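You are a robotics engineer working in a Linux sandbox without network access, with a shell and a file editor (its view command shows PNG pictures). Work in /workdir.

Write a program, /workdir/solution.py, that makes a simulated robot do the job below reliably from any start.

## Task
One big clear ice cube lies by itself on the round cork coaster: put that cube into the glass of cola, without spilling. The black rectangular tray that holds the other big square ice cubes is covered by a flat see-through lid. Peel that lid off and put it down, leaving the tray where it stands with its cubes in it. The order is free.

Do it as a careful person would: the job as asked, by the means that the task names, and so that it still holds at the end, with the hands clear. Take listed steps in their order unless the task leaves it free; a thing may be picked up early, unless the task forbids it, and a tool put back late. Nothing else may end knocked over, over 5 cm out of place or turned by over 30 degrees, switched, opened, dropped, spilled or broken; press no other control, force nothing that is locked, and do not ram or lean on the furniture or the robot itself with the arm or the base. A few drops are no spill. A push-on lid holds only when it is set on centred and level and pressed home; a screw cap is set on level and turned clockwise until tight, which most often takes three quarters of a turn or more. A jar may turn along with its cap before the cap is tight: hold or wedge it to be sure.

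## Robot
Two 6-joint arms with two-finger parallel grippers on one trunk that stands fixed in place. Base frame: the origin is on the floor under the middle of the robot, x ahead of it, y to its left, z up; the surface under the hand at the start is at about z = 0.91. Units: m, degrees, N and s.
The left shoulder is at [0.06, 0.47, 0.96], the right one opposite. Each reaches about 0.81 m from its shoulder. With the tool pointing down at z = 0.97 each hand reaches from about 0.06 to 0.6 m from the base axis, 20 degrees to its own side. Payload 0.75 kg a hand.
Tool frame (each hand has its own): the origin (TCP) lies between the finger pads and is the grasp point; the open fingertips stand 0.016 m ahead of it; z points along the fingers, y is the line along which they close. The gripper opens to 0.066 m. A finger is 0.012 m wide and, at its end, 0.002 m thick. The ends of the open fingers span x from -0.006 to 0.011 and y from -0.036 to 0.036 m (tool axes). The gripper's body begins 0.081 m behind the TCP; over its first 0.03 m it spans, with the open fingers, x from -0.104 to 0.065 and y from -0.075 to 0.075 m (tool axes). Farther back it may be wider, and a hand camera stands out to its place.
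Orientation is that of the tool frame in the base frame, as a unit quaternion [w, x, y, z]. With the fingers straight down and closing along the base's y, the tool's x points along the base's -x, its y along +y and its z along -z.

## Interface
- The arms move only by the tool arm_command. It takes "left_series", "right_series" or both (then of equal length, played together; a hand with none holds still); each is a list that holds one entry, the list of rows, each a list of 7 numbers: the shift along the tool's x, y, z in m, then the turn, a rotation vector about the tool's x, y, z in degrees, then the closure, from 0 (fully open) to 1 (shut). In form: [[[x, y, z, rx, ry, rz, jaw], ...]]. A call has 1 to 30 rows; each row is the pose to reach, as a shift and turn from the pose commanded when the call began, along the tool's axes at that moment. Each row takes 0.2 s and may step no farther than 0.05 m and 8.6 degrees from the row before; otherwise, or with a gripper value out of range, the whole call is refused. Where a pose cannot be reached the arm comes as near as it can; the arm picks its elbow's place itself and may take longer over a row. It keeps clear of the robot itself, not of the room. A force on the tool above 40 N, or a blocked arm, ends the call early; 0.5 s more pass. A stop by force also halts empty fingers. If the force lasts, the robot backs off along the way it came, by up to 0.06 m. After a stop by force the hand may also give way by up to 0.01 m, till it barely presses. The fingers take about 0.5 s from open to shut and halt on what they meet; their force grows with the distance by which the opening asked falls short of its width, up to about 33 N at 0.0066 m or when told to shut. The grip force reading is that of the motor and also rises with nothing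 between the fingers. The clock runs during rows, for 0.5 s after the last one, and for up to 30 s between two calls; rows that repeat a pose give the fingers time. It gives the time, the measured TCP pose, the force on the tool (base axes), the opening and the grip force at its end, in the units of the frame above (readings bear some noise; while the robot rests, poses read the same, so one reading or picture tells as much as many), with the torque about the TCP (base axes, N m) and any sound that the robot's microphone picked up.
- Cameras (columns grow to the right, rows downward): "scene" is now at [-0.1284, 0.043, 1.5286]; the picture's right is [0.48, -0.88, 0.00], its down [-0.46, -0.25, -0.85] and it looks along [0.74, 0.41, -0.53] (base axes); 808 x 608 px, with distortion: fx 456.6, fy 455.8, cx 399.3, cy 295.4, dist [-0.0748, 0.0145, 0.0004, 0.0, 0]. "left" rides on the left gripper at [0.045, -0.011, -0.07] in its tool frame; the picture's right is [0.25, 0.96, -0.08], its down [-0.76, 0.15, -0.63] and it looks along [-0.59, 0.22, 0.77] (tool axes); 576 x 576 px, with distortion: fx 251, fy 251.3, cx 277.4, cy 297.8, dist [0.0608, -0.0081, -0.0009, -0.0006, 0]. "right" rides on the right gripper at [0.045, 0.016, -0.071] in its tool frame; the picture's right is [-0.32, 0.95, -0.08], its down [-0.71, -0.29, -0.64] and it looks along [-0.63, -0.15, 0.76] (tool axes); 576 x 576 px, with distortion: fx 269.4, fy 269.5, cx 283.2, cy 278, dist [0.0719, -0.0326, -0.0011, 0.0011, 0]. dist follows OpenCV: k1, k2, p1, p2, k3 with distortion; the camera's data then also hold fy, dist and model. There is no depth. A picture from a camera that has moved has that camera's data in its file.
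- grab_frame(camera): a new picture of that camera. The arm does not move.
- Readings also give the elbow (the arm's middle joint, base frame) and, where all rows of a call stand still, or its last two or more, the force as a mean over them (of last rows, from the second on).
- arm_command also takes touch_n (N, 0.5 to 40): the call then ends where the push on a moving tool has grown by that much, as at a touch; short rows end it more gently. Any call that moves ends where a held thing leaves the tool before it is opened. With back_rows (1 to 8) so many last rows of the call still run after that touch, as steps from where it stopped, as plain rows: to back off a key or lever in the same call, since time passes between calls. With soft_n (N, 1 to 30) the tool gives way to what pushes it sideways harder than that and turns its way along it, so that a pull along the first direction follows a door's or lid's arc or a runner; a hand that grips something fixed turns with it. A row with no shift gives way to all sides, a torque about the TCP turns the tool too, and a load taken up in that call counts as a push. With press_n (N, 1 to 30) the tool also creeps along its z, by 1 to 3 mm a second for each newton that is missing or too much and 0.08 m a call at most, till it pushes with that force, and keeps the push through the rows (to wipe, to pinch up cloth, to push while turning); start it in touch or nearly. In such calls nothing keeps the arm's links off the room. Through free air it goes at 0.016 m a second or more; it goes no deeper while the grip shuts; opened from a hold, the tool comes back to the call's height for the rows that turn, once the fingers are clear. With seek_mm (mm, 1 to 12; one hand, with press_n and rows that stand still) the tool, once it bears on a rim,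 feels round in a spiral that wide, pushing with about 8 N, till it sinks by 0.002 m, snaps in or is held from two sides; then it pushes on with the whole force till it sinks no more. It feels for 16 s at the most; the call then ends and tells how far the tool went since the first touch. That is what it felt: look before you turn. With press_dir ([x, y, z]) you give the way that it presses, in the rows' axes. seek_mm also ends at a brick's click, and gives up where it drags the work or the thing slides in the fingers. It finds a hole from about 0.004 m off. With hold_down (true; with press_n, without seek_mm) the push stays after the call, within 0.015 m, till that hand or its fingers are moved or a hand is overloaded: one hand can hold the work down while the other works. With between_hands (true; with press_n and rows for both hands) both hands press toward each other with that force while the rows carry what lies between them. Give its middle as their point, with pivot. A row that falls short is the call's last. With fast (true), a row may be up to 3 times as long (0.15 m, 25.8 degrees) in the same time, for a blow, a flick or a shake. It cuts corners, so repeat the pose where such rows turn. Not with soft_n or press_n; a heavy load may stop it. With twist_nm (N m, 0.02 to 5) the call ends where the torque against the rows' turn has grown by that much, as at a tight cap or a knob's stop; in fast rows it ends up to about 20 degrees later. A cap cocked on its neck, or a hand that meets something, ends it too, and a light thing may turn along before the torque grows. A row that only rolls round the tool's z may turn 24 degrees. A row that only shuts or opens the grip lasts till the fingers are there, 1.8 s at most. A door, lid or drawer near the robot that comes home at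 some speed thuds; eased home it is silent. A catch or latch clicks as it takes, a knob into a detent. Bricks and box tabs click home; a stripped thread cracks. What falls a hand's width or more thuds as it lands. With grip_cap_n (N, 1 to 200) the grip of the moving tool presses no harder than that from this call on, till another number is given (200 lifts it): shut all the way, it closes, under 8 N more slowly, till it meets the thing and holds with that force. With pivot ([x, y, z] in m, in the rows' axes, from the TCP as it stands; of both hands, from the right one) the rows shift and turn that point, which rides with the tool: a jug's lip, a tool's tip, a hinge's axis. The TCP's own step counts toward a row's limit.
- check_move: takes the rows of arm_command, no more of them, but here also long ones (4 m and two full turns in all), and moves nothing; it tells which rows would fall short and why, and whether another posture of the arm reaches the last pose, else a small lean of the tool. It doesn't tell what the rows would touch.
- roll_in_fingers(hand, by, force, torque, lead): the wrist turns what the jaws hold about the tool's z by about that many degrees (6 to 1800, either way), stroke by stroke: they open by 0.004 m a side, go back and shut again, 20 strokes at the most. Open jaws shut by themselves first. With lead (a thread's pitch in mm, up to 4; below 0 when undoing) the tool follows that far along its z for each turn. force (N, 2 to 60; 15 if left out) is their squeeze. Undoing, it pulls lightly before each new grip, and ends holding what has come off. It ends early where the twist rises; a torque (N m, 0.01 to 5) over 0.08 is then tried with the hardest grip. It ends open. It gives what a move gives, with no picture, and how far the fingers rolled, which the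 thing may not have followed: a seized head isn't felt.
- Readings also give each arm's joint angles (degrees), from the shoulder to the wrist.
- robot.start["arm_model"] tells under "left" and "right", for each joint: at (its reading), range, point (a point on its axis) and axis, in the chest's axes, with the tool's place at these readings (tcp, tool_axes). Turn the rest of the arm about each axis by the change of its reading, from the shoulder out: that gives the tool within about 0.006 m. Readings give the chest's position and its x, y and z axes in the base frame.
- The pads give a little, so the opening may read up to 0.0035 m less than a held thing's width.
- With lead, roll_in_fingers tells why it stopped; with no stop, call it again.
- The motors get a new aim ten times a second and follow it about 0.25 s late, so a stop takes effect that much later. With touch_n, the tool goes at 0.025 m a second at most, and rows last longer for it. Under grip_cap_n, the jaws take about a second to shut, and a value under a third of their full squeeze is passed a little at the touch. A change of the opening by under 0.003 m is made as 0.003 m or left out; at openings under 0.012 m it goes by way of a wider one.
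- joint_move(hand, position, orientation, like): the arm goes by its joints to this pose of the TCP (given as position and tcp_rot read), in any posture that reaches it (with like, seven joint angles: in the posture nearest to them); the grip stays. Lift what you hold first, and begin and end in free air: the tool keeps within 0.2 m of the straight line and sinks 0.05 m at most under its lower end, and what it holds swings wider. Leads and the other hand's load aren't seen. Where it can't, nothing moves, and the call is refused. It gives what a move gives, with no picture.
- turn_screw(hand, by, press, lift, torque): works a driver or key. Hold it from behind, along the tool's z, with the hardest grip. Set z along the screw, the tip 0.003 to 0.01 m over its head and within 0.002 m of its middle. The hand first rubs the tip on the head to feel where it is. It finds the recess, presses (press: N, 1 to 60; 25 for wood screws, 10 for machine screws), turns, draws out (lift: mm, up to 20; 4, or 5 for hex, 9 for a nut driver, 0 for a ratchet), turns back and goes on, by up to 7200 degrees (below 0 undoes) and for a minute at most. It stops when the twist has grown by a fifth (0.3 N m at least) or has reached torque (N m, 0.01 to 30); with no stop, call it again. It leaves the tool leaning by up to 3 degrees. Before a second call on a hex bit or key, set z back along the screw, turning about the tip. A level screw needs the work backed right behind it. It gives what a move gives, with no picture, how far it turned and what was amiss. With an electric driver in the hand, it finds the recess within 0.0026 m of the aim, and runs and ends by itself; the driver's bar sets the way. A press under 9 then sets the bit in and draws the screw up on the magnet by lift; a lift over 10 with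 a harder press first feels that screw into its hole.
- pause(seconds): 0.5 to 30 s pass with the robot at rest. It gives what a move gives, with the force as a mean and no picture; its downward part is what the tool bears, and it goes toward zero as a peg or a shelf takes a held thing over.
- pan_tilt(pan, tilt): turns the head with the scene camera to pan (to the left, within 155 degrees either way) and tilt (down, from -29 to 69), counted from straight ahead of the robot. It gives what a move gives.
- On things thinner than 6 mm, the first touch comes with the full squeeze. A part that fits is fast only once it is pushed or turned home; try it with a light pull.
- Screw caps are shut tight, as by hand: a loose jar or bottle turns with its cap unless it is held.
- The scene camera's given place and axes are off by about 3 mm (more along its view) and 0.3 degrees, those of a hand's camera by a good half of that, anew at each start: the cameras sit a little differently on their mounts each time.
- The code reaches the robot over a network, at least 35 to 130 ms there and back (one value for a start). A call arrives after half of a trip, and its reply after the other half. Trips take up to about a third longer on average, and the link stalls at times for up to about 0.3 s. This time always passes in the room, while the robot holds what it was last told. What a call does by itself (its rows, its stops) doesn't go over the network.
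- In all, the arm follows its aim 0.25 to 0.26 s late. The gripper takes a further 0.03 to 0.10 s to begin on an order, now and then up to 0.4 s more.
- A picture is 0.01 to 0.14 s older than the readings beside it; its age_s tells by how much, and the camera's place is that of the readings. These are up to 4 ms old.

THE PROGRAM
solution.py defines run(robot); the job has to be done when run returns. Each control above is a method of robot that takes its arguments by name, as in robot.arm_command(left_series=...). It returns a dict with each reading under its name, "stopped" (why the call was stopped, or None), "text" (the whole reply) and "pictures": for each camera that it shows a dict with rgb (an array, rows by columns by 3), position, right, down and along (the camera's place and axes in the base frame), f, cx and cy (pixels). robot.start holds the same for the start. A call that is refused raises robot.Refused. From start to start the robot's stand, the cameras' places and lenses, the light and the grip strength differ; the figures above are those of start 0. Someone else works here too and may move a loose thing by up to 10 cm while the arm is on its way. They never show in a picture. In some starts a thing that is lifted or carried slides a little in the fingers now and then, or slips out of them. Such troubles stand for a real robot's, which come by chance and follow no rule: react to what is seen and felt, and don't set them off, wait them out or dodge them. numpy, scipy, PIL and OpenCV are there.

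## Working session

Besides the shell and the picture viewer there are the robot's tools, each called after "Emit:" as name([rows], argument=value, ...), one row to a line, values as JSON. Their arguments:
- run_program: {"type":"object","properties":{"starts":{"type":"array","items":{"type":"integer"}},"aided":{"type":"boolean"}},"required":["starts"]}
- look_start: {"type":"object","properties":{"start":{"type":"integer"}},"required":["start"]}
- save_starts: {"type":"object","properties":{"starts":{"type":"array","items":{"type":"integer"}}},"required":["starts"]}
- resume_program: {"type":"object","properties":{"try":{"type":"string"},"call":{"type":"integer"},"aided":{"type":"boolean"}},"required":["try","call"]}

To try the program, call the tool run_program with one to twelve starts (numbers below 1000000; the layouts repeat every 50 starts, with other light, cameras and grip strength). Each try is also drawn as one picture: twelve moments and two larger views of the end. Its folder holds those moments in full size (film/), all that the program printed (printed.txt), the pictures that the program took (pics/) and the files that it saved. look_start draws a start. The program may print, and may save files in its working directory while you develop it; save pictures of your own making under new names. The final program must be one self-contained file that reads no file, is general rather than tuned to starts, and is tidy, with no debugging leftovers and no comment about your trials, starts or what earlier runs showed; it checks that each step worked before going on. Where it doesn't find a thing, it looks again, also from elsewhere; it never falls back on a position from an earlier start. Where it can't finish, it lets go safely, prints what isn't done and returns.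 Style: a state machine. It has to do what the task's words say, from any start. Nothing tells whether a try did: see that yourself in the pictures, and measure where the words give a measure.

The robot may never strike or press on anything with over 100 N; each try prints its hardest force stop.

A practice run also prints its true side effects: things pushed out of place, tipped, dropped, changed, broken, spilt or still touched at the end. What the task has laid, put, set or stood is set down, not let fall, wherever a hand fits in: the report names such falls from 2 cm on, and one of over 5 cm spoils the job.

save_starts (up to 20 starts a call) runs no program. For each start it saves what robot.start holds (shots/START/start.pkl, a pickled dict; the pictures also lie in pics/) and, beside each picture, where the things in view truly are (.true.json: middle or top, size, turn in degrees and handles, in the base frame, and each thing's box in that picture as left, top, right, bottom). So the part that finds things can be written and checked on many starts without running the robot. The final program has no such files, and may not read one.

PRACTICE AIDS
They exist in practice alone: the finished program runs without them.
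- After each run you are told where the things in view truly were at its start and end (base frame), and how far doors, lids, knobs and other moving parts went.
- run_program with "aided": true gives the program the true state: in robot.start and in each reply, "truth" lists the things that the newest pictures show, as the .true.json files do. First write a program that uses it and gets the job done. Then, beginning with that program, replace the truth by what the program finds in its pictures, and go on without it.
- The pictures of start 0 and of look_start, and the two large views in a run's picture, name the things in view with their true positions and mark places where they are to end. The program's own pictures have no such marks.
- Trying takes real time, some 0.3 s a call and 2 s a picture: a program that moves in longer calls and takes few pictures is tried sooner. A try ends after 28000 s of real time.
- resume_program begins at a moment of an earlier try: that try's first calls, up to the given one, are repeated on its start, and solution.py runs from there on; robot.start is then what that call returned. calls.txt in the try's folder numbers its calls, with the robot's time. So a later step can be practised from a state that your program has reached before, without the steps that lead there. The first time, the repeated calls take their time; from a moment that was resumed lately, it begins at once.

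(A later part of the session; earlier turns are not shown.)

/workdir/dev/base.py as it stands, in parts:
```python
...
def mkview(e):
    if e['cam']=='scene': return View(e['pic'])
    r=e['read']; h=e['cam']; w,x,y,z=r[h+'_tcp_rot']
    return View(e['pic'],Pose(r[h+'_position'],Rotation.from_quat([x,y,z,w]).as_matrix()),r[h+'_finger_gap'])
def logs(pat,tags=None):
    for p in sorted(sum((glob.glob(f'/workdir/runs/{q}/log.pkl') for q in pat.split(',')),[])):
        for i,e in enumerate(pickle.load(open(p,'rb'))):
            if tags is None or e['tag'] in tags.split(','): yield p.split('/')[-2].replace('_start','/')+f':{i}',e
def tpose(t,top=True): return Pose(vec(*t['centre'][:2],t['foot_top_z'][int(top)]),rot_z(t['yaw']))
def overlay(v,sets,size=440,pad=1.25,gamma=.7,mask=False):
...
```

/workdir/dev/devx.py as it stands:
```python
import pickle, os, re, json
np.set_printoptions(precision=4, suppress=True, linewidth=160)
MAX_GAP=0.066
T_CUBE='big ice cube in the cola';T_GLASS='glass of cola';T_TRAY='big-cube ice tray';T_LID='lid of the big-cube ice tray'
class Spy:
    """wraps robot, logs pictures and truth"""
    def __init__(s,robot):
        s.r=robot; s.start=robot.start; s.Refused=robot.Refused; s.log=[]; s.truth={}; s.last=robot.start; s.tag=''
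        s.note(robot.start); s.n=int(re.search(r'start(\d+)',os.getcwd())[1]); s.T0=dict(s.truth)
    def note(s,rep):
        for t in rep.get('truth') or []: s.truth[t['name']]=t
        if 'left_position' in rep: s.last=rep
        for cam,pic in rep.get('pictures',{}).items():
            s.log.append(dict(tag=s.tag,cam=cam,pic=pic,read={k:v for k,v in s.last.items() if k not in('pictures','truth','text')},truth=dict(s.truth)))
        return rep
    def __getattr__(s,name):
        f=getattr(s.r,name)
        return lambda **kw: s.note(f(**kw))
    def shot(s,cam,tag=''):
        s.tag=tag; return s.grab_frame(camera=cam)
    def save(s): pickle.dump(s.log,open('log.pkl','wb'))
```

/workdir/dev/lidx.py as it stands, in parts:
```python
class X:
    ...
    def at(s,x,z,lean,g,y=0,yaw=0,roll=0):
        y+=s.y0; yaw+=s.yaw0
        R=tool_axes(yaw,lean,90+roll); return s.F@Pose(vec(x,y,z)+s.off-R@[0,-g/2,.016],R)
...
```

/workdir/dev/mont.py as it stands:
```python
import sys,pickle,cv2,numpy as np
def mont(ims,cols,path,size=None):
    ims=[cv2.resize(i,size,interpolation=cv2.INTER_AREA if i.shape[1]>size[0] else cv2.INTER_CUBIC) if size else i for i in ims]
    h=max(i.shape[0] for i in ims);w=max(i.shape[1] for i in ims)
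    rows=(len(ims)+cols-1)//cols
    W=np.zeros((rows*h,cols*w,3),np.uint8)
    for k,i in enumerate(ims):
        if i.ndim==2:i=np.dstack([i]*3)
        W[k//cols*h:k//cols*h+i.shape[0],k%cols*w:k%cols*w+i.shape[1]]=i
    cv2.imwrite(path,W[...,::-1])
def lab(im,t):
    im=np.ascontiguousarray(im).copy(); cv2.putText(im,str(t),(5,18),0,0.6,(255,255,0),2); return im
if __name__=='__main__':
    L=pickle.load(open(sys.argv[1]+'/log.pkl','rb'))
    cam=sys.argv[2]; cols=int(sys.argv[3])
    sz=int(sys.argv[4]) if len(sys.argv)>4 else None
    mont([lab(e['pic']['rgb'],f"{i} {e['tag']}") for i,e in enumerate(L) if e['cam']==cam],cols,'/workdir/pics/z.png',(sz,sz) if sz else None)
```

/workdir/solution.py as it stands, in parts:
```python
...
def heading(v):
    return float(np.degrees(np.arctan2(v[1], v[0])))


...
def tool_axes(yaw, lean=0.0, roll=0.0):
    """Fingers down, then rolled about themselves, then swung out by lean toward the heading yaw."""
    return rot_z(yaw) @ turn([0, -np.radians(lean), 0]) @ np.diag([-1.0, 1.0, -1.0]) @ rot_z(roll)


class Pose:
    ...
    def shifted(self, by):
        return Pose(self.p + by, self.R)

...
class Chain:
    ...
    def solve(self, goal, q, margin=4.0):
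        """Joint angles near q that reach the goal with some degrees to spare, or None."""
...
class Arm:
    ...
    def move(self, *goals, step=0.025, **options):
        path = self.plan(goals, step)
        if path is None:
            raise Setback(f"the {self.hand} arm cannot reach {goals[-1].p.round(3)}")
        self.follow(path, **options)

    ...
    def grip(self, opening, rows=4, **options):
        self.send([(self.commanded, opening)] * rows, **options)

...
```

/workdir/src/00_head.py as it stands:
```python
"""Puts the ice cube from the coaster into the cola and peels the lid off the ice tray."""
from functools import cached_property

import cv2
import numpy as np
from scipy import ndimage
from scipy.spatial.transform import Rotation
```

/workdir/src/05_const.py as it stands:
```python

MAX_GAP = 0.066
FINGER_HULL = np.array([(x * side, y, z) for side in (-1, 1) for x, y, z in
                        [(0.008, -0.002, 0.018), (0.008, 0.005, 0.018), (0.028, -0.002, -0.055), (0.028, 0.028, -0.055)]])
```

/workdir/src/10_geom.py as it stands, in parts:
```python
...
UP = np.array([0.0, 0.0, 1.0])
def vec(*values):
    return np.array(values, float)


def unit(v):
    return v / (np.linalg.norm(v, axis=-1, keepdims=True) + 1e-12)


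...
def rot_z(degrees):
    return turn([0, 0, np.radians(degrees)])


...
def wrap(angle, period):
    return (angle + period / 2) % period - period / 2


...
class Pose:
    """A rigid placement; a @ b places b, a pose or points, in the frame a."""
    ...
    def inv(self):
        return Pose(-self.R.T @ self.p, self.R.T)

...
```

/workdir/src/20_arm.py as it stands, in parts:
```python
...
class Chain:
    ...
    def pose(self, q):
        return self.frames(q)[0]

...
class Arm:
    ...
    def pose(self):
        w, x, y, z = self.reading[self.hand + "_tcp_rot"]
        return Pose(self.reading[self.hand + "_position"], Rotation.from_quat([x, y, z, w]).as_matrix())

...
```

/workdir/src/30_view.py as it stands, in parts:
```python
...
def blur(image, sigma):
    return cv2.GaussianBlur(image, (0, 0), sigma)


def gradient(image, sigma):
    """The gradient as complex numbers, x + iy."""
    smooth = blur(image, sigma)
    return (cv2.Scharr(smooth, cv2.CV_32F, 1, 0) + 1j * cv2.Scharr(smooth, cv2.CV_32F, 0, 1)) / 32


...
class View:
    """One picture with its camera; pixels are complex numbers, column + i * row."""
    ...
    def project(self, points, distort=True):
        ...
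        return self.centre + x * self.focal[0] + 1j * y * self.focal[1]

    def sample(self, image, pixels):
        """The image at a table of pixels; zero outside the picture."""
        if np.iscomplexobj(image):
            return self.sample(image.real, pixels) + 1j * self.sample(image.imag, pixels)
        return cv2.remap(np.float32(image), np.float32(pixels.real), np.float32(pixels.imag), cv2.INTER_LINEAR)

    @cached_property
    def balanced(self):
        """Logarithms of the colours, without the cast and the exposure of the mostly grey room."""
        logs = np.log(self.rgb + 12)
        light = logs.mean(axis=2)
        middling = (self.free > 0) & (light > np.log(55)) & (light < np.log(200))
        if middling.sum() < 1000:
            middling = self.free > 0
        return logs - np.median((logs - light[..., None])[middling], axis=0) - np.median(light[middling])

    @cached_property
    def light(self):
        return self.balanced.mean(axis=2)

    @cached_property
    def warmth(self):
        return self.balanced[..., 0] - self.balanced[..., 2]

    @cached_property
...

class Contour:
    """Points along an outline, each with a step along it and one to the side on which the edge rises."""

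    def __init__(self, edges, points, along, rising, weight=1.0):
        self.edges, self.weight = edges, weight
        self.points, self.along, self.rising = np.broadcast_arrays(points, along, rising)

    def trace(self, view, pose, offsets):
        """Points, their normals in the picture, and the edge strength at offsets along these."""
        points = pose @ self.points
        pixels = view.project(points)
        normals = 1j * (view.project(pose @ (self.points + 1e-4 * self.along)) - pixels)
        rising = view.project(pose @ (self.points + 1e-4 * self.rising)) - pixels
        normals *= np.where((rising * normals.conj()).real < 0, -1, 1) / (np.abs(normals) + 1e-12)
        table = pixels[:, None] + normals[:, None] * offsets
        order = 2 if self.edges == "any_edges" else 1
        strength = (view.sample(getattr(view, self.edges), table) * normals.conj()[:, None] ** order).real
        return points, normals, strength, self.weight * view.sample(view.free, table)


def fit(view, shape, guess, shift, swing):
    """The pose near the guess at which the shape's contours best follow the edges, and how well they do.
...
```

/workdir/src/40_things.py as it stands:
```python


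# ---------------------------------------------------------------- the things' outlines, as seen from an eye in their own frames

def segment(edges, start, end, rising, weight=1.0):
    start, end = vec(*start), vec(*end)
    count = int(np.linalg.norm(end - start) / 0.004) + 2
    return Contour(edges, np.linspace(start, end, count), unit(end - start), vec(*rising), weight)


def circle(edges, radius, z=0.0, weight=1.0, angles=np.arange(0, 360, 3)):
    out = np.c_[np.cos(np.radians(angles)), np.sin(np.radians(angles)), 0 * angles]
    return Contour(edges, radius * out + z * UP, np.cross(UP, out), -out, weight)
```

View /workdir/pics/z.png

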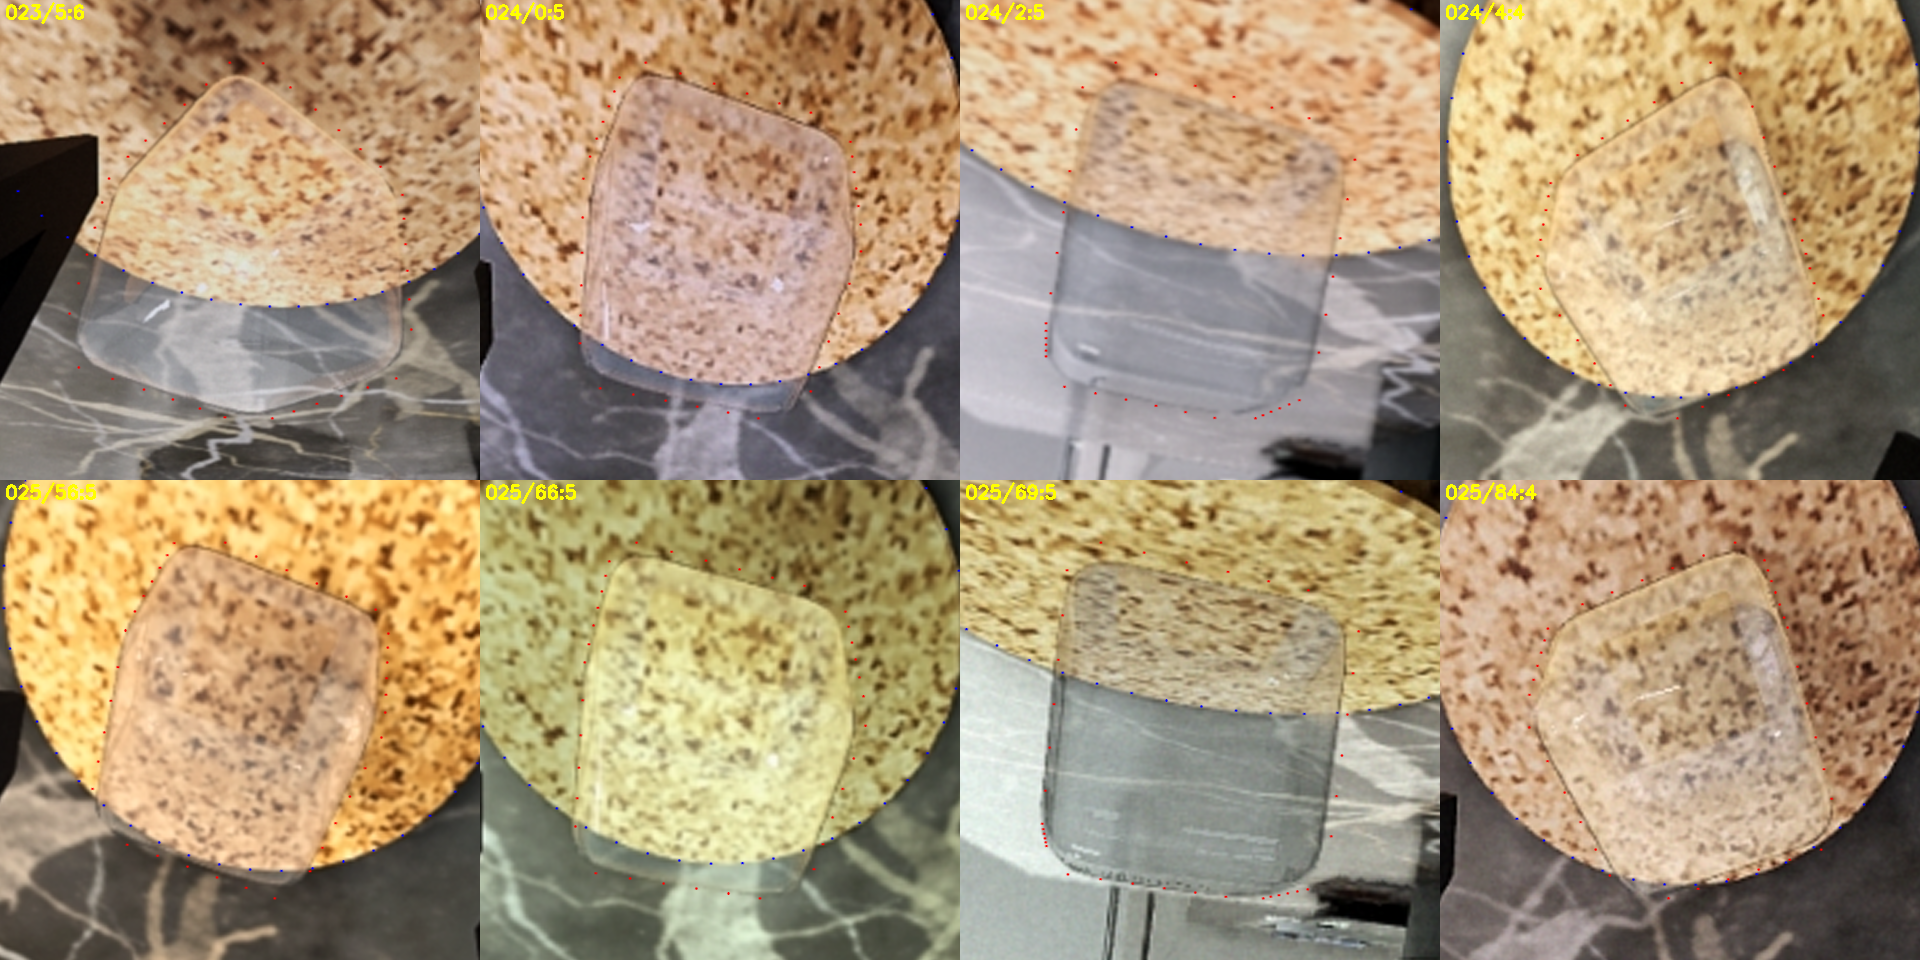

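```bash
cd /workdir && tail -n 1 dev/t13.out; cat > dev/cube0.py <<'E'
CUBE=.041; CP=dict(top=.0203,bot=.0203,r=.006,zt=.0203,zb=.0203,len=.014)
def coaster_shape(radius):
    return lambda eye: [circle('cork_edges',radius)]
CUBE_EDGES=[(np.eye(3)[k],a*np.eye(3)[k-1],b*np.eye(3)[k-2]) for k in range(3) for a in(-1,1) for b in(-1,1)]
def cube_shape(eye):
    out=[]; p=CP; r=p['r']
    corner=lambda s: s*(vec(p['top'],p['top'],p['zt']) if s[2]>0 else vec(p['bot'],p['bot'],p['zb']))-s*r
    for along,a,b in CUBE_EDGES:
        if (eye@a>CUBE/2)!=(eye@b>CUBE/2):
            A,B=corner(a+b-along),corner(a+b+along); m=(A+B)/2; t=unit(B-A)
            o=unit(np.cross(t,eye-m)); o*=np.sign(o@(a+b)); m=m+r*o
            out.append(Contour('any_edges',m+np.linspace(-1,1,24)[:,None]*t*p['len'],t,o))
    return out
def cube_scores(view,plane,reach,step):
    """plane: pose whose origin is a guess of the cube's middle"""
    g=np.arange(-reach,reach+1e-6,step); places=np.stack(np.meshgrid(g,g,[0],indexing='ij'),-1).reshape(-1,3)
    px=step*view.focal[0]/np.linalg.norm(plane.p-view.pose.p)
    f=view.any_edges*view.free; f=blur(f.real,.25*px)+1j*blur(f.imag,.25*px)
    yaws=np.arange(0,90,5); S=np.zeros((len(yaws),len(places)))
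    for k,yaw in enumerate(yaws):
        P=plane@Pose(R=rot_z(yaw)); cs=cube_shape(P.inv()@view.pose.p); E=[];W=[]
        for c in cs:
            a,b=(view.project(P@c.points[i]+places@plane.R.T)[:,None] for i in(0,-1))
            tab=a+(b-a)*np.linspace(0,1,20); n=1j*(b-a)/abs(b-a)
            E.append((view.sample(f,tab)*n.conj()**2).real.mean(1)); W.append(abs(b-a)[:,0])
        E=np.array(E);W=np.array(W)**.5; S[k]=-np.log((np.exp(-4*E)*W).sum(0)/W.sum(0))/4
    return S,yaws,places
E
cat > dev/t19.py <<'E'
exec(open('/workdir/dev/base.py').read()); exec(open('/workdir/dev/cube0.py').read())
from scipy.optimize import minimize
D=[]
for n,e in list(logs('024_start*,025_start*,023_start[25]','cube,at')):
    if n[:3]!='023' and n[-1]!='4': continue
    v=mkview(e); tc=e['truth']['coaster']; G=tpose(tc); sh=coaster_shape(tc['size'][0]/2)
    P,s=fit(v,sh,G,.008,(3,3,.1)); D.append((v,P@Pose(UP*CUBE/2)))
K=['top','bot','r','zt','zb']
def sc(v,C):
    return np.mean([c.trace(v,C,np.array([-.7,0,.7]))[2].mean() for c in cube_shape(C.inv()@v.pose.p)])
def f(x):
    CP.update(zip(K,x/1e3)); return -np.mean([max(sc(v,C@Pose(R=rot_z(y))) for y in(-3,0,3)) for v,C in D])
x=np.array([CP[k]*1e3 for k in K]); r=minimize(f,x,method='Nelder-Mead',options=dict(maxfev=150,initial_simplex=np.r_[[x],x-np.eye(5)*.7]))
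print(r.x,r.fun,f(x))
E
python3 dev/t19.py
```

```text
0.6144737175585153 {'px': 0.0523, 'py': 0.0511, 'c': 0.0259, 'ci': 0.0228, 'zi': 0.0046, 'ax': 0.0778, 'ay': 0.0516, 'bx': 0.079, 'by': 0.0516, 'sx': 0.0841, 'sy': 0.0583, 'sz': 0.0045, 'ox': 0.0845, 'oy': 0.0575, 'oz': 0.0006}
[20.0583 19.8468  6.1222 20.1348 19.3442] -0.4564678412945532 -0.3364680229192894
```

```bash
cd /workdir && sed -i 's/CP=dict(.*/CP=dict(top=.020,bot=.0199,r=.006,zt=.0201,zb=.0195,len=.014)/' dev/cube0.py && cat > dev/t20.py <<'E'
exec(open('/workdir/dev/base.py').read()); exec(open('/workdir/dev/cube0.py').read())
D=[]
for n,e in list(logs('024_start*,025_start*,023_start[25]','cube,at')):
    v=mkview(e); tc=e['truth']['coaster']; G=tpose(tc); sh=coaster_shape(tc['size'][0]/2)
    P,s=fit(v,sh,G,.008,(3,3,.1)); D.append((n,v,P@Pose(UP*CUBE/2)))
def hess(I,s):
    g=gradient(I,s); gx,gy=g.real.astype('f4'),g.imag.astype('f4'); d=lambda a,x,y: cv2.Scharr(a,cv2.CV_32F,x,y)/32
    return (d(gx,1,0)+1j*d(gx,0,1))**2+(d(gy,1,0)+1j*d(gy,0,1))**2
def field(v,s1=.7,s2=1.2,w=3,h=0,a=.6,b=.6,sb=3,eps=.004,pre=0):
    q=gradient(v.light,s1)**2+w*gradient(v.warmth,s2)**2+h*hess(v.light,s1)
    m=abs(q)
    if pre: q=blur(q.real,pre)+1j*blur(q.imag,pre); m=blur(m,pre)
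    return q/(a*m+b*blur(m,sb)+eps**2)
for kw in eval(sys.argv[1]):
    R=[]
    for n,v,C in D:
        v.any_edges=field(v,**kw); S,yaws,pl=cube_scores(v,C,.03,.0015)
        good=(np.linalg.norm(pl,axis=1)<.006)[None]&(abs(wrap(yaws,90))<=10)[:,None]; far=(np.linalg.norm(pl,axis=1)>.008)[None]|(abs(wrap(yaws,90))>15)[:,None]
        R.append((S[good].max(),S[far].max()))
    R=np.array(R); d=R[:,0]-R[:,1]; print(kw,R.mean(0).round(3),'ratio',np.median(R[:,0]/R[:,1]).round(2),'bad',(d<0).sum(),[(D[i][0],*R[i].round(2).tolist()) for i in np.argsort(d)[:5]],flush=True)
E
python3 dev/t20.py "[{},dict(w=0),dict(w=10),dict(s1=.4,s2=.7),dict(s1=.4,s2=.7,h=2),dict(a=1.2,b=0),dict(a=0.2,b=1),dict(s1=.4,s2=.7,pre=.7)]"
```

```text
{} [0.393 0.244] ratio 1.57 bad 6 [('025/72:3', 0.18, 0.26), ('025/72:4', 0.18, 0.21), ('025/53:3', 0.28, 0.3), ('024/2:3', 0.2, 0.22), ('023/2:3', 0.21, 0.22)]
{'w': 0} [0.313 0.216] ratio 1.33 bad 9 [('025/72:3', 0.16, 0.24), ('025/69:3', 0.16, 0.23), ('025/69:4', 0.17, 0.23), ('023/2:3', 0.16, 0.21), ('025/53:3', 0.21, 0.25)]
{'w': 10} [0.394 0.258] ratio 1.47 bad 9 [('025/72:3', 0.2, 0.28), ('024/2:3', 0.19, 0.25), ('023/5:3', 0.22, 0.26), ('023/2:3', 0.21, 0.24), ('024/2:4', 0.25, 0.28)]
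{'s1': 0.4, 's2': 0.7} [0.374 0.222] ratio 1.63 bad 4 [('025/72:3', 0.17, 0.26), ('025/53:3', 0.26, 0.29), ('024/2:3', 0.18, 0.19), ('023/2:3', 0.18, 0.19), ('024/2:4', 0.24, 0.23)]
{'s1': 0.4, 's2': 0.7, 'h': 2} [0.445 0.251] ratio 1.75 bad 5 [('025/72:3', 0.15, 0.24), ('024/2:3', 0.14, 0.22), ('024/2:4', 0.22, 0.23), ('025/69:3', 0.24, 0.25), ('023/2:3', 0.19, 0.19)]
{'a': 1.2, 'b': 0} [0.404 0.266] ratio 1.47 bad 5 [('025/72:3', 0.2, 0.32), ('023/5:3', 0.22, 0.31), ('024/2:3', 0.22, 0.26), ('023/5:6', 0.25, 0.27), ('025/53:3', 0.31, 0.33)]
{'a': 0.2, 'b': 1} [0.439 0.271] ratio 1.58 bad 6 [('025/72:3', 0.19, 0.29), ('025/72:4', 0.19, 0.23), ('023/2:3', 0.2, 0.25), ('024/2:3', 0.22, 0.23), ('025/53:3', 0.3, 0.31)]
{'s1': 0.4, 's2': 0.7, 'pre': 0.7} [0.388 0.234] ratio 1.6 bad 5 [('025/72:3', 0.15, 0.24), ('025/53:3', 0.26, 0.3), ('024/2:3', 0.15, 0.19), ('024/2:4', 0.23, 0.24), ('025/69:3', 0.23, 0.24)]
```

```bash
cd /workdir && python3 - <<'E'
s=open('dev/t20.py').read()
a=s.index('def field'); b=s.index('for kw')
s=s[:a]+'''def field(v,s1=.4,s2=.7,w=3,h=0.7,a=.6,b=.6,sb=3,eps=.004,cap=.1,sc=1.5):
    l=gradient(v.light,s1)**2; q=l+w*gradient(v.warmth,s2)**2+h*hess(v.light,s1)
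    m=abs(q); big=blur(abs(gradient(v.light,1.5))**2,sc)
    return q/(a*m+b*blur(m,sb)+eps**2)/(1+(big/cap**2)**2)
'''+s[b:]
open('dev/t20.py','w').write(s)
E
python3 dev/t20.py "[dict(cap=1),dict(cap=.1),dict(cap=.06),dict(cap=.04),dict(cap=.06,w=6),dict(cap=.06,s2=1.2,w=8),dict(cap=.06,eps=.008),dict(cap=.06,a=.3,b=.9,sb=2),dict(cap=.06,h=0)]"; tail -n 1 dev/t13.out
```

```text
{'cap': 1} [0.425 0.242] ratio 1.68 bad 3 [('025/72:3', 0.17, 0.26), ('024/2:3', 0.17, 0.21), ('025/53:3', 0.3, 0.3), ('024/2:4', 0.24, 0.24), ('023/2:3', 0.19, 0.19)]
{'cap': 0.1} [0.383 0.207] ratio 1.86 bad 2 [('025/72:3', 0.17, 0.2), ('024/2:3', 0.17, 0.18), ('023/5:3', 0.23, 0.21), ('025/72:5', 0.3, 0.29), ('023/2:4', 0.2, 0.17)]
{'cap': 0.06} [0.309 0.179] ratio 1.76 bad 2 [('025/72:5', 0.23, 0.25), ('025/72:3', 0.15, 0.17), ('024/2:3', 0.16, 0.15), ('025/77:3', 0.17, 0.15), ('023/2:4', 0.19, 0.17)]
{'cap': 0.04} [0.225 0.143] ratio 1.59 bad 2 [('025/72:5', 0.15, 0.17), ('025/77:3', 0.1, 0.12), ('023/5:3', 0.15, 0.13), ('025/72:3', 0.11, 0.1), ('024/2:3', 0.13, 0.12)]
{'cap': 0.06, 'w': 6} [0.308 0.182] ratio 1.73 bad 2 [('025/72:5', 0.22, 0.24), ('025/72:3', 0.16, 0.17), ('023/5:3', 0.18, 0.17), ('024/2:3', 0.17, 0.15), ('025/69:5', 0.39, 0.37)]
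{'cap': 0.06, 's2': 1.2, 'w': 8} [0.332 0.196] ratio 1.74 bad 2 [('025/72:5', 0.22, 0.24), ('023/5:3', 0.18, 0.19), ('025/72:3', 0.17, 0.17), ('025/69:5', 0.4, 0.38), ('024/2:3', 0.18, 0.16)]
{'cap': 0.06, 'eps': 0.008} [0.307 0.178] ratio 1.77 bad 2 [('025/72:5', 0.23, 0.24), ('025/72:3', 0.15, 0.17), ('024/2:3', 0.16, 0.15), ('025/77:3', 0.17, 0.15), ('023/2:4', 0.19, 0.17)]
{'cap': 0.06, 'a': 0.3, 'b': 0.9, 'sb': 2} [0.327 0.191] ratio 1.75 bad 2 [('025/72:5', 0.24, 0.27), ('025/72:3', 0.17, 0.18), ('024/2:3', 0.17, 0.16), ('025/77:3', 0.18, 0.17), ('023/2:4', 0.2, 0.18)]
{'cap': 0.06, 'h': 0} [0.269 0.162] ratio 1.71 bad 1 [('025/72:5', 0.18, 0.2), ('025/72:3', 0.15, 0.14), ('025/69:5', 0.31, 0.29), ('023/5:3', 0.17, 0.15), ('023/2:4', 0.18, 0.16)]
0.615378980187185 {'px': 0.0519, 'py': 0.0511, 'c': 0.0259, 'ci': 0.0228, 'zi': 0.0046, 'ax': 0.0778, 'ay': 0.0516, 'bx': 0.0794, 'by': 0.0516, 'sx': 0.0841, 'sy': 0.0583, 'sz': 0.0045, 'ox': 0.0845, 'oy': 0.0575, 'oz': 0.0006}
```

```bash
cd /workdir && python3 - <<'E'
s=open('src/30_view.py').read()
a=s.index('    @cached_property\n    def any_edges'); b=s.index('class Contour')
s=s[:a]+'''    @cached_property
    def faint_edges(self):
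        """Squared gradients, alike for steps and thin lines of either sign; bold edges are played down."""
        slope = gradient(self.light, 0.4)
        lines = sum(gradient(np.float32(part), 0.1) ** 2 for part in (slope.real, slope.imag))
        squared = slope ** 2 + 0.7 * lines + 3 * gradient(self.warmth, 0.7) ** 2
        bold = blur(np.abs(gradient(self.light, 1.5)) ** 2, 1.5) / 0.1 ** 2
        return squared / (0.6 * np.abs(squared) + 0.6 * blur(np.abs(squared), 3) + 0.004 ** 2) / (1 + bold ** 2)


'''+s[b:]
open('src/30_view.py','w').write(s.replace('any_edges','faint_edges'))
E
cat >> src/05_const.py <<'E'
CUBE = 0.0405
COASTER_HEIGHT = 0.006
GLASS_HEIGHT, GLASS_RADIUS = 0.092, 0.0425
TRAY_HEIGHT, TRAY_HALF = 0.051, np.array([0.0845, 0.058, 0.0])
CELLS = [np.array([0.052 * i, 0.051 * j, 0.0]) for i in (-1, 0, 1) for j in (-0.5, 0.5)]
E
cat >> src/40_things.py <<'E'


def coaster_shape(radius):
    """Origin: the middle of its top."""
    return lambda eye: [circle("cork_edges", radius)]


def cube_shape(eye, rounding=0.006):
    """Origin: its middle."""
    core, contours = CUBE / 2 - rounding - 0.0003, []
    for k, first, second in itertools.product(range(3), (-1, 1), (-1, 1)):
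        along, a, b = np.eye(3)[k], first * np.eye(3)[k - 1], second * np.eye(3)[k - 2]
        if (eye @ a > CUBE / 2) != (eye @ b > CUBE / 2):
            out = unit(np.cross(along, eye - core * (a + b)))
            middle = core * (a + b) + rounding * out * np.sign(out @ (a + b))
            contours.append(Contour("faint_edges", middle + np.linspace(-core, core, 24)[:, None] * along, along, out))
    return contours


def glass_shape(eye):
    """Origin: the middle of its rim."""
    half = np.arange(-90, 90, 3) + heading(eye)
    cola = circle("cola_edges", 0.0355, -0.040, angles=half + 180)
    if np.linalg.norm(eye) > 0.4:
        return [circle("faint_edges", 0.040), cola, circle("cola_edges", 0.033, -0.073, angles=half)]
    return [circle("faint_edges", GLASS_RADIUS), circle("faint_edges", GLASS_RADIUS - 0.004), cola]


def tray_shape(eye):
    """Origin: the middle of its top, with x along its length."""
    contours, foot = [], TRAY_HALF - vec(0.0066, 0.0064, 0)

    def side(edges, normal, half, z, rising, weight, centre=0.0):
        along = np.cross(UP, normal)
        middle, length = centre + normal * half + z * UP, np.abs(along * half).max() - 0.006
        contours.append(segment(edges, middle - length * along, middle + length * along, rising, weight))

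    for normal in (vec(1, 0, 0), vec(0, 1, 0), vec(-1, 0, 0), vec(0, -1, 0)):
        if eye @ normal > abs(normal @ TRAY_HALF) + 0.2 * eye[2]:
            side("light_edges", normal, foot, -TRAY_HEIGHT, normal, 2)
            side("light_edges", normal, TRAY_HALF, -0.0045, UP, 2)
        else:
            side("faint_edges", normal, TRAY_HALF, 0.0005, normal, 0.7)
        for cell in CELLS:
            half, z = (0.0259, 0.0) if (eye - cell) @ normal > 0.0259 else (0.0228, -0.0046)
            side("light_edges", normal, half, z, -normal, 1, cell)
    for signs in (vec(1, 1, 0), vec(1, -1, 0), vec(-1, 1, 0), vec(-1, -1, 0)):
        if np.count_nonzero(signs * eye > foot) == 1:
            corner = signs * (foot - 0.004)
            out = unit(np.cross(UP, eye - corner))
            out *= np.sign(out @ signs)
            contours.append(segment("light_edges", corner + 0.004 * out - 0.049 * UP,
                                    corner + 0.0046 * out - 0.016 * UP, out, 3))
    return contours
E
sed -i 's/^from functools/import itertools\nfrom functools/' src/00_head.py
cat > dev/b.sh <<'E'
cd /workdir; cat src/00_head.py dev/devx.py src/05_const.py src/[1-5]*.py dev/lidx.py dev/$1 > solution.py
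E
cat >> dev/lidx.py <<'E'
def ik(ch,goal):
    h=heading(goal.p-ch.shoulder)
    for q4,q5,q6 in((0,50,0),(40,50,0),(-40,50,0),(0,30,90),(0,30,-90),(50,30,60),(-50,30,-60),(50,30,-140),(-50,30,140)):
        q=ch.solve(goal,np.radians([-h,35,60,q4,q5,q6]))
        if q is not None and abs(q[3])<1.9 and q[2]>.2: return q
E
cat > dev/e21.py <<'E'
def run(robot):
    s=X(robot); a=s.a; T=s.T; f=lambda v:' '.join(f'{x:.0f}' for x in np.ravel(v))
    alpha,L,L2,cap,zend={0:(0,0,0,6,-.02),1:(12,0,0,6,-.01),2:(20,30,30,6,0),3:(0,55,45,12,.01),4:(10,45,0,33,-.015)}[s.r.n//50]
    def say(t):
        c=T[T_CUBE]; g=T[T_GLASS]
        print(f"{t:8s} t{a.reading['time']:.0f} g{a.gap*1000:.1f} {a.reading['left_gripper_force']}N cube in tool {f((E@a.pose).inv()@c['centre']*1000)} y{wrap(c['yaw']-heading(a.pose.R[:,1]),90):.0f} t{c['tilt']} | cube-rim {f((vec(*c['centre'])-g['centre']-UP*.046)*1000)} glass {f((vec(*g['centre'])-s.r.T0[T_GLASS]['centre'])*1000)} t{g['tilt']} F {f(a.reading['left_ft_force'])}",file=open('say.txt','a'))
        if 'sound' in a.reading['text'].lower() or 'hear' in a.reading['text'].lower(): print('   ',a.reading['text'][-200:],file=open('say.txt','a'))
    look=lambda tag: View(s.r.shot('left',tag)['pictures']['left'],a.pose,a.gap)
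    E=Pose()
    try:
        c=vec(*T[T_CUBE]['centre']); h=heading(c-a.chain.shoulder); h+=wrap(T[T_CUBE]['yaw']-h,90)+alpha
        R=tool_axes(h,L); at=lambda d: E.inv()@Pose(c-R[:,2]*d,R)
        a.move(at(.08)); G=Pose(c-UP*.0205)
        P,sc=fit(look('cube'),coaster_shape(T['coaster']['size'][0]/2),G,.008,(3,3,.1)); E=G@P.inv()
        a.move(at(.04),at(.018),step=.008); say('at'); look('at')
        a.grip(0,rows=6,grip_cap_n=cap); say('shut')
        a.move(at(.025).shifted(UP*.03),step=.008); say('lift'); look('lift')
        g=vec(*T[T_GLASS]['centre'])+[0,0,.046]; h=heading(g-a.chain.shoulder); R2=tool_axes(h,L2)
        over=lambda z,b=0: E.inv()@Pose(g+UP*z-R2[:,2]*(.018+b),R2)
        up=at(.08); up.p[2]=g[2]+.07
        a.move(up,over(.035,.03)); G=Pose(g)
        P,sc=fit(look('over'),glass_shape,G,.008,(3,3,.1)); E=G@P.inv(); say(f'over {sc:.2f}')
        a.move(over(.035)); look('over')
        for z in np.arange(.02,zend-.001,-.005):
            a.move(over(z),step=.004); say(f'z{z:.3f}')
        look('in'); s.r.shot('scene','in')
        a.grip(.046,rows=5); say('open')
        a.move(over(zend+.03,.03),step=.006); say('out'); a.grip(.066); look('out');  s.r.shot('scene','out'); a.reading=s.r.pause(seconds=3); say('end')
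    except Setback as e: say(str(e)[:70])
    finally: s.r.save()
E
sh dev/b.sh e21.py
```

```text
(no output)
```

Emit:
run_program(starts=[16,66,116,166,216], aided=true)

```text
start 16: the program ran to its end; ended at 49 s after 30 calls; force stops 0; side effects: none; picture: runs/026_start16/film.png
truly, at the start (base frame, m): big ice cube in the cola middle [0.509, 0.412, 0.943], turned -33.0 degrees; glass of cola middle [0.281, 0.795, 0.963], turned -49.0 degrees; big-cube ice tray middle [0.467, 0.649, 0.942], turned 38.0 degrees; coaster middle [0.509, 0.412, 0.919], turned -33.0 degrees
truly, at the end (base frame, m): big ice cube in the cola middle [0.282, 0.793, 0.967], turned 58.0 degrees; glass of cola middle [0.28, 0.793, 0.963], turned -48.0 degrees; big-cube ice tray middle [0.467, 0.649, 0.942], turned 38.0 degrees; lid of the big-cube ice tray middle [0.467, 0.649, 0.967], turned 38.0 degrees; left unit drawer middle [0.243, 0.882, 0.786], slid to 0.0 (shut 0.0, open 0.475)
truly, parts that move: top drawer unit drawer slides from 0 (shut) to 475 (open) mm: 0 at the start, 0 to 0 on the way, 0 at the end; second drawer unit drawer slides from 0 (shut) to 475 (open) mm: 0 at the start, 0 to 0 on the way, 0 at the end; left unit drawer slides from 0 (shut) to 475 (open) mm: 0 at the start, 0 to 0 on the way, 0 at the end

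start 66: the program ran to its end; ended at 40 s after 27 calls; force stops 0; side effects: none; picture: runs/026_start66/film.png
truly, at the start (base frame, m): big ice cube in the cola middle [0.509, 0.412, 0.943], turned -33.0 degrees; glass of cola middle [0.281, 0.795, 0.963], turned -49.0 degrees; big-cube ice tray middle [0.467, 0.649, 0.942], turned 38.0 degrees; coaster middle [0.509, 0.412, 0.919], turned -33.0 degrees; lid of the big-cube ice tray middle [0.467, 0.649, 0.967], turned 38.0 degrees
truly, at the end (base frame, m): big ice cube in the cola middle [0.277, 0.788, 0.967], turned 71.0 degrees; glass of cola middle [0.281, 0.795, 0.963], turned -49.0 degrees; big-cube ice tray middle [0.467, 0.649, 0.942], turned 38.0 degrees; lid of the big-cube ice tray middle [0.467, 0.649, 0.967], turned 38.0 degrees; left unit drawer middle [0.243, 0.882, 0.786], slid to 0.0 (shut 0.0, open 0.475)
truly, parts that move: top drawer unit drawer slides from 0 (shut) to 475 (open) mm: 0 at the start, 0 to 0 on the way, 0 at the end; second drawer unit drawer slides from 0 (shut) to 475 (open) mm: 0 at the start, 0 to 0 on the way, 0 at the end; left unit drawer slides from 0 (shut) to 475 (open) mm: 0 at the start, 0 to 0 on the way, 0 at the end

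start 116: the program ran to its end; ended at 38 s after 25 calls; force stops 0; side effects: none; picture: runs/026_start116/film.png
truly, at the start (base frame, m): big ice cube in the cola middle [0.509, 0.412, 0.943], turned -33.0 degrees; glass of cola middle [0.281, 0.795, 0.963], turned -49.0 degrees; big-cube ice tray middle [0.467, 0.649, 0.942], turned 38.0 degrees; coaster middle [0.509, 0.412, 0.919], turned -33.0 degrees; lid of the big-cube ice tray middle [0.467, 0.649, 0.967], turned 38.0 degrees
truly, at the end (base frame, m): big ice cube in the cola middle [0.28, 0.798, 0.967], turned 56.0 degrees; glass of cola middle [0.281, 0.795, 0.963], turned -49.0 degrees; big-cube ice tray middle [0.467, 0.649, 0.942], turned 38.0 degrees; lid of the big-cube ice tray middle [0.467, 0.649, 0.967], turned 38.0 degrees; left unit drawer middle [0.243, 0.882, 0.786], slid to 0.0 (shut 0.0, open 0.475)
truly, parts that move: top drawer unit drawer slides from 0 (shut) to 475 (open) mm: 0 at the start, 0 to 0 on the way, 0 at the end; second drawer unit drawer slides from 0 (shut) to 475 (open) mm: 0 at the start, 0 to 0 on the way, 0 at the end; left unit drawer slides from 0 (shut) to 475 (open) mm: 0 at the start, 0 to 0 on the way, 0 at the end

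start 166: the program ran to its end; ended at 38 s after 24 calls; force stops 0; side effects: none; picture: runs/026_start166/film.png
truly, at the start (base frame, m): big ice cube in the cola middle [0.509, 0.412, 0.943], turned -33.0 degrees; glass of cola middle [0.281, 0.795, 0.963], turned -49.0 degrees; big-cube ice tray middle [0.467, 0.649, 0.942], turned 38.0 degrees; coaster middle [0.509, 0.412, 0.919], turned -33.0 degrees; lid of the big-cube ice tray middle [0.467, 0.649, 0.967], turned 38.0 degrees
truly, at the end (base frame, m): big ice cube in the cola middle [0.276, 0.789, 0.967], turned 78.0 degrees; glass of cola middle [0.281, 0.795, 0.963], turned -49.0 degrees; big-cube ice tray middle [0.467, 0.649, 0.942], turned 38.0 degrees; lid of the big-cube ice tray middle [0.467, 0.649, 0.967], turned 38.0 degrees; left unit drawer middle [0.243, 0.882, 0.786], slid to 0.0 (shut 0.0, open 0.475)
truly, parts that move: top drawer unit drawer slides from 0 (shut) to 475 (open) mm: 0 at the start, 0 to 0 on the way, 0 at the end; second drawer unit drawer slides from 0 (shut) to 475 (open) mm: 0 at the start, 0 to 0 on the way, 0 at the end; left unit drawer slides from 0 (shut) to 475 (open) mm: 0 at the start, 0 to 0 on the way, 0 at the end

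start 216: the program ran to its end; ended at 42 s after 29 calls; force stops 0; side effects: none; picture: runs/026_start216/film.png
truly, at the start (base frame, m): big ice cube in the cola middle [0.509, 0.412, 0.943], turned -33.0 degrees; glass of cola middle [0.281, 0.795, 0.963], turned -49.0 degrees; big-cube ice tray middle [0.467, 0.649, 0.942], turned 38.0 degrees; coaster middle [0.509, 0.412, 0.919], turned -33.0 degrees
truly, at the end (base frame, m): big ice cube in the cola middle [0.281, 0.79, 0.967], turned -71.0 degrees; glass of cola middle [0.28, 0.795, 0.963], turned -49.0 degrees; big-cube ice tray middle [0.467, 0.649, 0.942], turned 38.0 degrees; lid of the big-cube ice tray middle [0.467, 0.649, 0.967], turned 38.0 degrees; left unit drawer middle [0.243, 0.882, 0.786], slid to 0.0 (shut 0.0, open 0.475)
truly, parts that move: top drawer unit drawer slides from 0 (shut) to 475 (open) mm: 0 at the start, 0 to 0 on the way, 0 at the end; second drawer unit drawer slides from 0 (shut) to 475 (open) mm: 0 at the start, 0 to 0 on the way, 0 at the end; left unit drawer slides from 0 (shut) to 475 (open) mm: 0 at the start, 0 to 0 on the way, 0 at the end
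```

```bash
cd /workdir; for n in 16 66 116 166 216; do echo == $n; grep -v -E '^z0.0(20|15|05)' runs/026_start$n/say.txt | sed 's/cube in tool//; s/cube-rim//'; done; cat > dev/t21.py <<'E'
exec(open('/workdir/dev/base.py').read())
ims=[]
for n,e in logs('026_start16,026_start166,026_start216','lift,over,in,out'):
    if e['cam']=='left': ims.append(lab(cv2.resize(e['pic']['rgb'][:420,70:490],(300,300),interpolation=cv2.INTER_AREA),n+e['tag']))
    elif e['tag']=='out':
        v=mkview(e); P=tpose(e['truth'][T_GLASS])@np.r_[circle('',.0435).points,circle('',.0435,-.092).points]
        ims.append(lab(overlay(v,[(P,None)],300,1.15,.7),n))
mont(ims,6,Z)
E
python3 dev/t21.py
```

```text
== 16
at       t7 g66.1 0.1N  0 -1 19 y0 t0 |  228 -383 -66 glass 0 0 0 t0 F 1 1 6
shut     t11 g40.7 5.4N  0 -2 16 y0 t0 |  227 -384 -66 glass 0 0 0 t0 F 2 0 4
lift     t13 g40.7 5.5N  -1 0 17 y0 t0 |  228 -384 -26 glass 0 0 0 t0 F 2 -0 -9
over 0.58 t19 g40.7 5.6N  -2 0 23 y0 t3 |  -2 12 68 glass 0 0 0 t0 F -8 -14 -9
z0.010   t25 g40.7 5.3N  -0 -1 22 y-0 t1 |  0 0 6 glass 0 0 0 t0 F 10 14 4
z-0.000  t28 g40.7 4.8N  1 -0 22 y-0 t1 |  -1 -1 -4 glass 0 0 0 t0 F 5 8 4
z-0.005  t29 g40.7 5.4N  0 -1 22 y-0 t1 |  0 0 -8 glass 0 0 0 t0 F 2 4 5
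z-0.010  t30 g40.7 5.8N  1 -1 22 y0 t1 |  0 -1 -14 glass 0 0 0 t0 F 2 0 5
z-0.015  t32 g40.7 5.4N  1 -1 23 y0 t1 |  0 -2 -20 glass 0 0 0 t0 F 1 2 6
z-0.020  t33 g40.7 5.6N  1 -1 22 y0 t1 |  0 0 -23 glass 0 -1 0 t0 F 2 5 9
open     t40 g41.8 0.1N  1 -1 41 y2 t8 |  0 1 -42 glass 0 -1 0 t1 F -1 3 9
out      t43 g45.6 0.1N  1 -3 103 y2 t7 |  2 0 -42 glass -1 -2 0 t0 F -7 -10 -7
end      t49 g65.7 0.1N  1 -3 103 y2 t7 |  2 0 -42 glass -1 -2 0 t0 F -1 -2 -2
== 66
at       t7 g66.0 0.1N  -0 -0 18 y-12 t0 |  228 -383 -66 glass 0 0 0 t0 F 2 1 6
shut     t11 g40.8 6.0N  -2 -4 15 y-0 t1 |  227 -387 -66 glass 0 0 0 t0 F -12 2 -1
lift     t13 g40.8 5.5N  -3 -3 15 y0 t1 |  228 -387 -27 glass 0 0 0 t0 F 2 -0 -9
over 0.64 t18 g40.8 4.8N  -5 -3 19 y0 t5 |  0 15 68 glass 0 0 0 t0 F -9 -13 -10
z0.010   t24 g40.8 5.2N  -3 -3 19 y-0 t4 |  3 1 10 glass 0 0 0 t0 F 9 14 4
z-0.000  t27 g40.8 5.2N  -2 -3 19 y-0 t4 |  3 0 1 glass 0 0 0 t0 F 8 9 4
z-0.005  t28 g40.8 5.4N  -2 -3 19 y0 t4 |  3 0 -6 glass 0 0 0 t0 F -1 -1 -3
z-0.010  t30 g40.8 5.8N  -1 -3 19 y0 t4 |  2 -1 -9 glass 0 0 0 t0 F 2 2 6
open     t31 g45.6 0.1N  7 -1 53 y14 t8 |  -4 -7 -43 glass 0 0 0 t0 F -0 -0 5
out      t34 g45.6 0.1N  8 -1 111 y15 t7 |  -4 -7 -42 glass 0 0 0 t0 F -9 -13 -8
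end      t40 g65.6 0.2N  8 -0 111 y15 t7 |  -4 -7 -42 glass 0 0 0 t0 F -3 -6 -4
== 116
at       t7 g66.1 0.1N  0 -0 18 y-20 t0 |  228 -383 -66 glass 0 0 0 t0 F -12 0 0
shut     t11 g40.7 5.7N  1 1 18 y0 t0 |  229 -384 -66 glass 0 0 0 t0 F -9 -1 0
lift     t12 g40.7 6.0N  -0 2 19 y0 t1 |  224 -381 -32 glass 0 0 0 t0 F 2 -0 -10
over 0.55 t18 g40.7 5.8N  -1 3 23 y0 t3 |  -8 -1 65 glass 0 0 0 t0 F -7 -10 -6
z0.010   t24 g40.7 5.4N  1 2 22 y0 t1 |  -2 2 5 glass 0 0 0 t0 F 1 0 7
z-0.000  t27 g40.7 5.7N  1 1 22 y0 t1 |  -1 2 -4 glass 0 0 0 t0 F -0 -0 6
open     t29 g45.6 0.1N  18 3 56 y0 t6 |  -1 4 -42 glass 0 0 0 t0 F 1 3 2
out      t32 g45.6 0.1N  33 2 112 y0 t8 |  -1 3 -42 glass 0 0 0 t0 F 2 1 -8
end      t38 g65.7 0.1N  33 2 112 y0 t8 |  -1 3 -42 glass 0 0 0 t0 F 0 1 2
== 166
at       t9 g66.0 0.2N  1 -0 19 y0 t0 |  228 -383 -66 glass 0 0 0 t0 F -12 1 3
shut     t13 g40.6 9.9N  3 -3 19 y1 t0 |  228 -385 -66 glass 0 0 0 t0 F -6 -1 4
lift     t15 g40.6 10.2N  2 -1 18 y1 t0 |  222 -381 -34 glass 0 0 0 t0 F 2 -1 -10
over 0.54 t21 g40.6 10.2N  3 1 22 y-0 t9 |  -15 -14 51 glass 0 0 0 t0 F -6 -9 -5
z0.010   t28 g40.6 9.8N  5 -2 22 y-1 t10 |  1 -2 3 glass 0 0 0 t0 F -2 0 7
open     t29 g45.5 0.0N  41 -1 50 y22 t18 |  -2 -6 -43 glass 0 0 0 t0 F -3 -4 1
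out      t32 g45.5 0.0N  63 0 100 y22 t7 |  -5 -6 -42 glass 0 0 0 t0 F 1 3 -9
end      t38 g65.3 0.0N  63 0 100 y22 t7 |  -5 -6 -42 glass 0 0 0 t0 F 1 1 0
== 216
at       t8 g66.0 0.0N  2 -0 19 y-10 t0 |  228 -383 -66 glass 0 0 0 t0 F -11 -0 1
shut     t10 g39.9 32.8N  3 -1 17 y1 t0 |  226 -384 -66 glass 0 0 0 t0 F -12 -1 1
lift     t12 g39.9 33.3N  1 -0 17 y1 t0 |  221 -382 -31 glass 0 0 0 t0 F 7 -0 -6
over 0.53 t18 g39.9 33.0N  1 3 30 y2 t47 |  -1 1 54 glass 0 0 0 t0 F -9 -14 -10
z0.010   t24 g39.9 32.7N  4 2 30 y-1 t47 |  -3 -2 -1 glass 0 0 0 t0 F 10 14 4
z-0.000  t27 g39.9 33.0N  4 1 30 y-1 t47 |  -3 -3 -10 glass 0 0 0 t0 F 5 8 6
z-0.005  t28 g39.9 32.8N  4 2 30 y-1 t47 |  -3 -3 -14 glass 0 0 0 t0 F 3 4 5
z-0.010  t30 g39.9 33.3N  4 1 30 y-1 t47 |  -3 -3 -20 glass 0 0 0 t0 F 0 2 5
z-0.015  t31 g39.9 32.8N  5 1 29 y-1 t47 |  -3 -3 -27 glass 0 0 0 t0 F 2 3 6
open     t33 g45.9 0.0N  6 -2 45 y25 t96 |  0 -6 -43 glass -1 0 0 t0 F -1 -2 3
out      t36 g45.9 0.1N  3 -2 105 y-37 t94 |  1 -5 -42 glass -1 0 0 t0 F -8 -12 -7
end      t42 g66.0 0.1N  3 -2 104 y-37 t94 |  1 -5 -42 glass -1 0 0 t0 F -2 -4 -3
```

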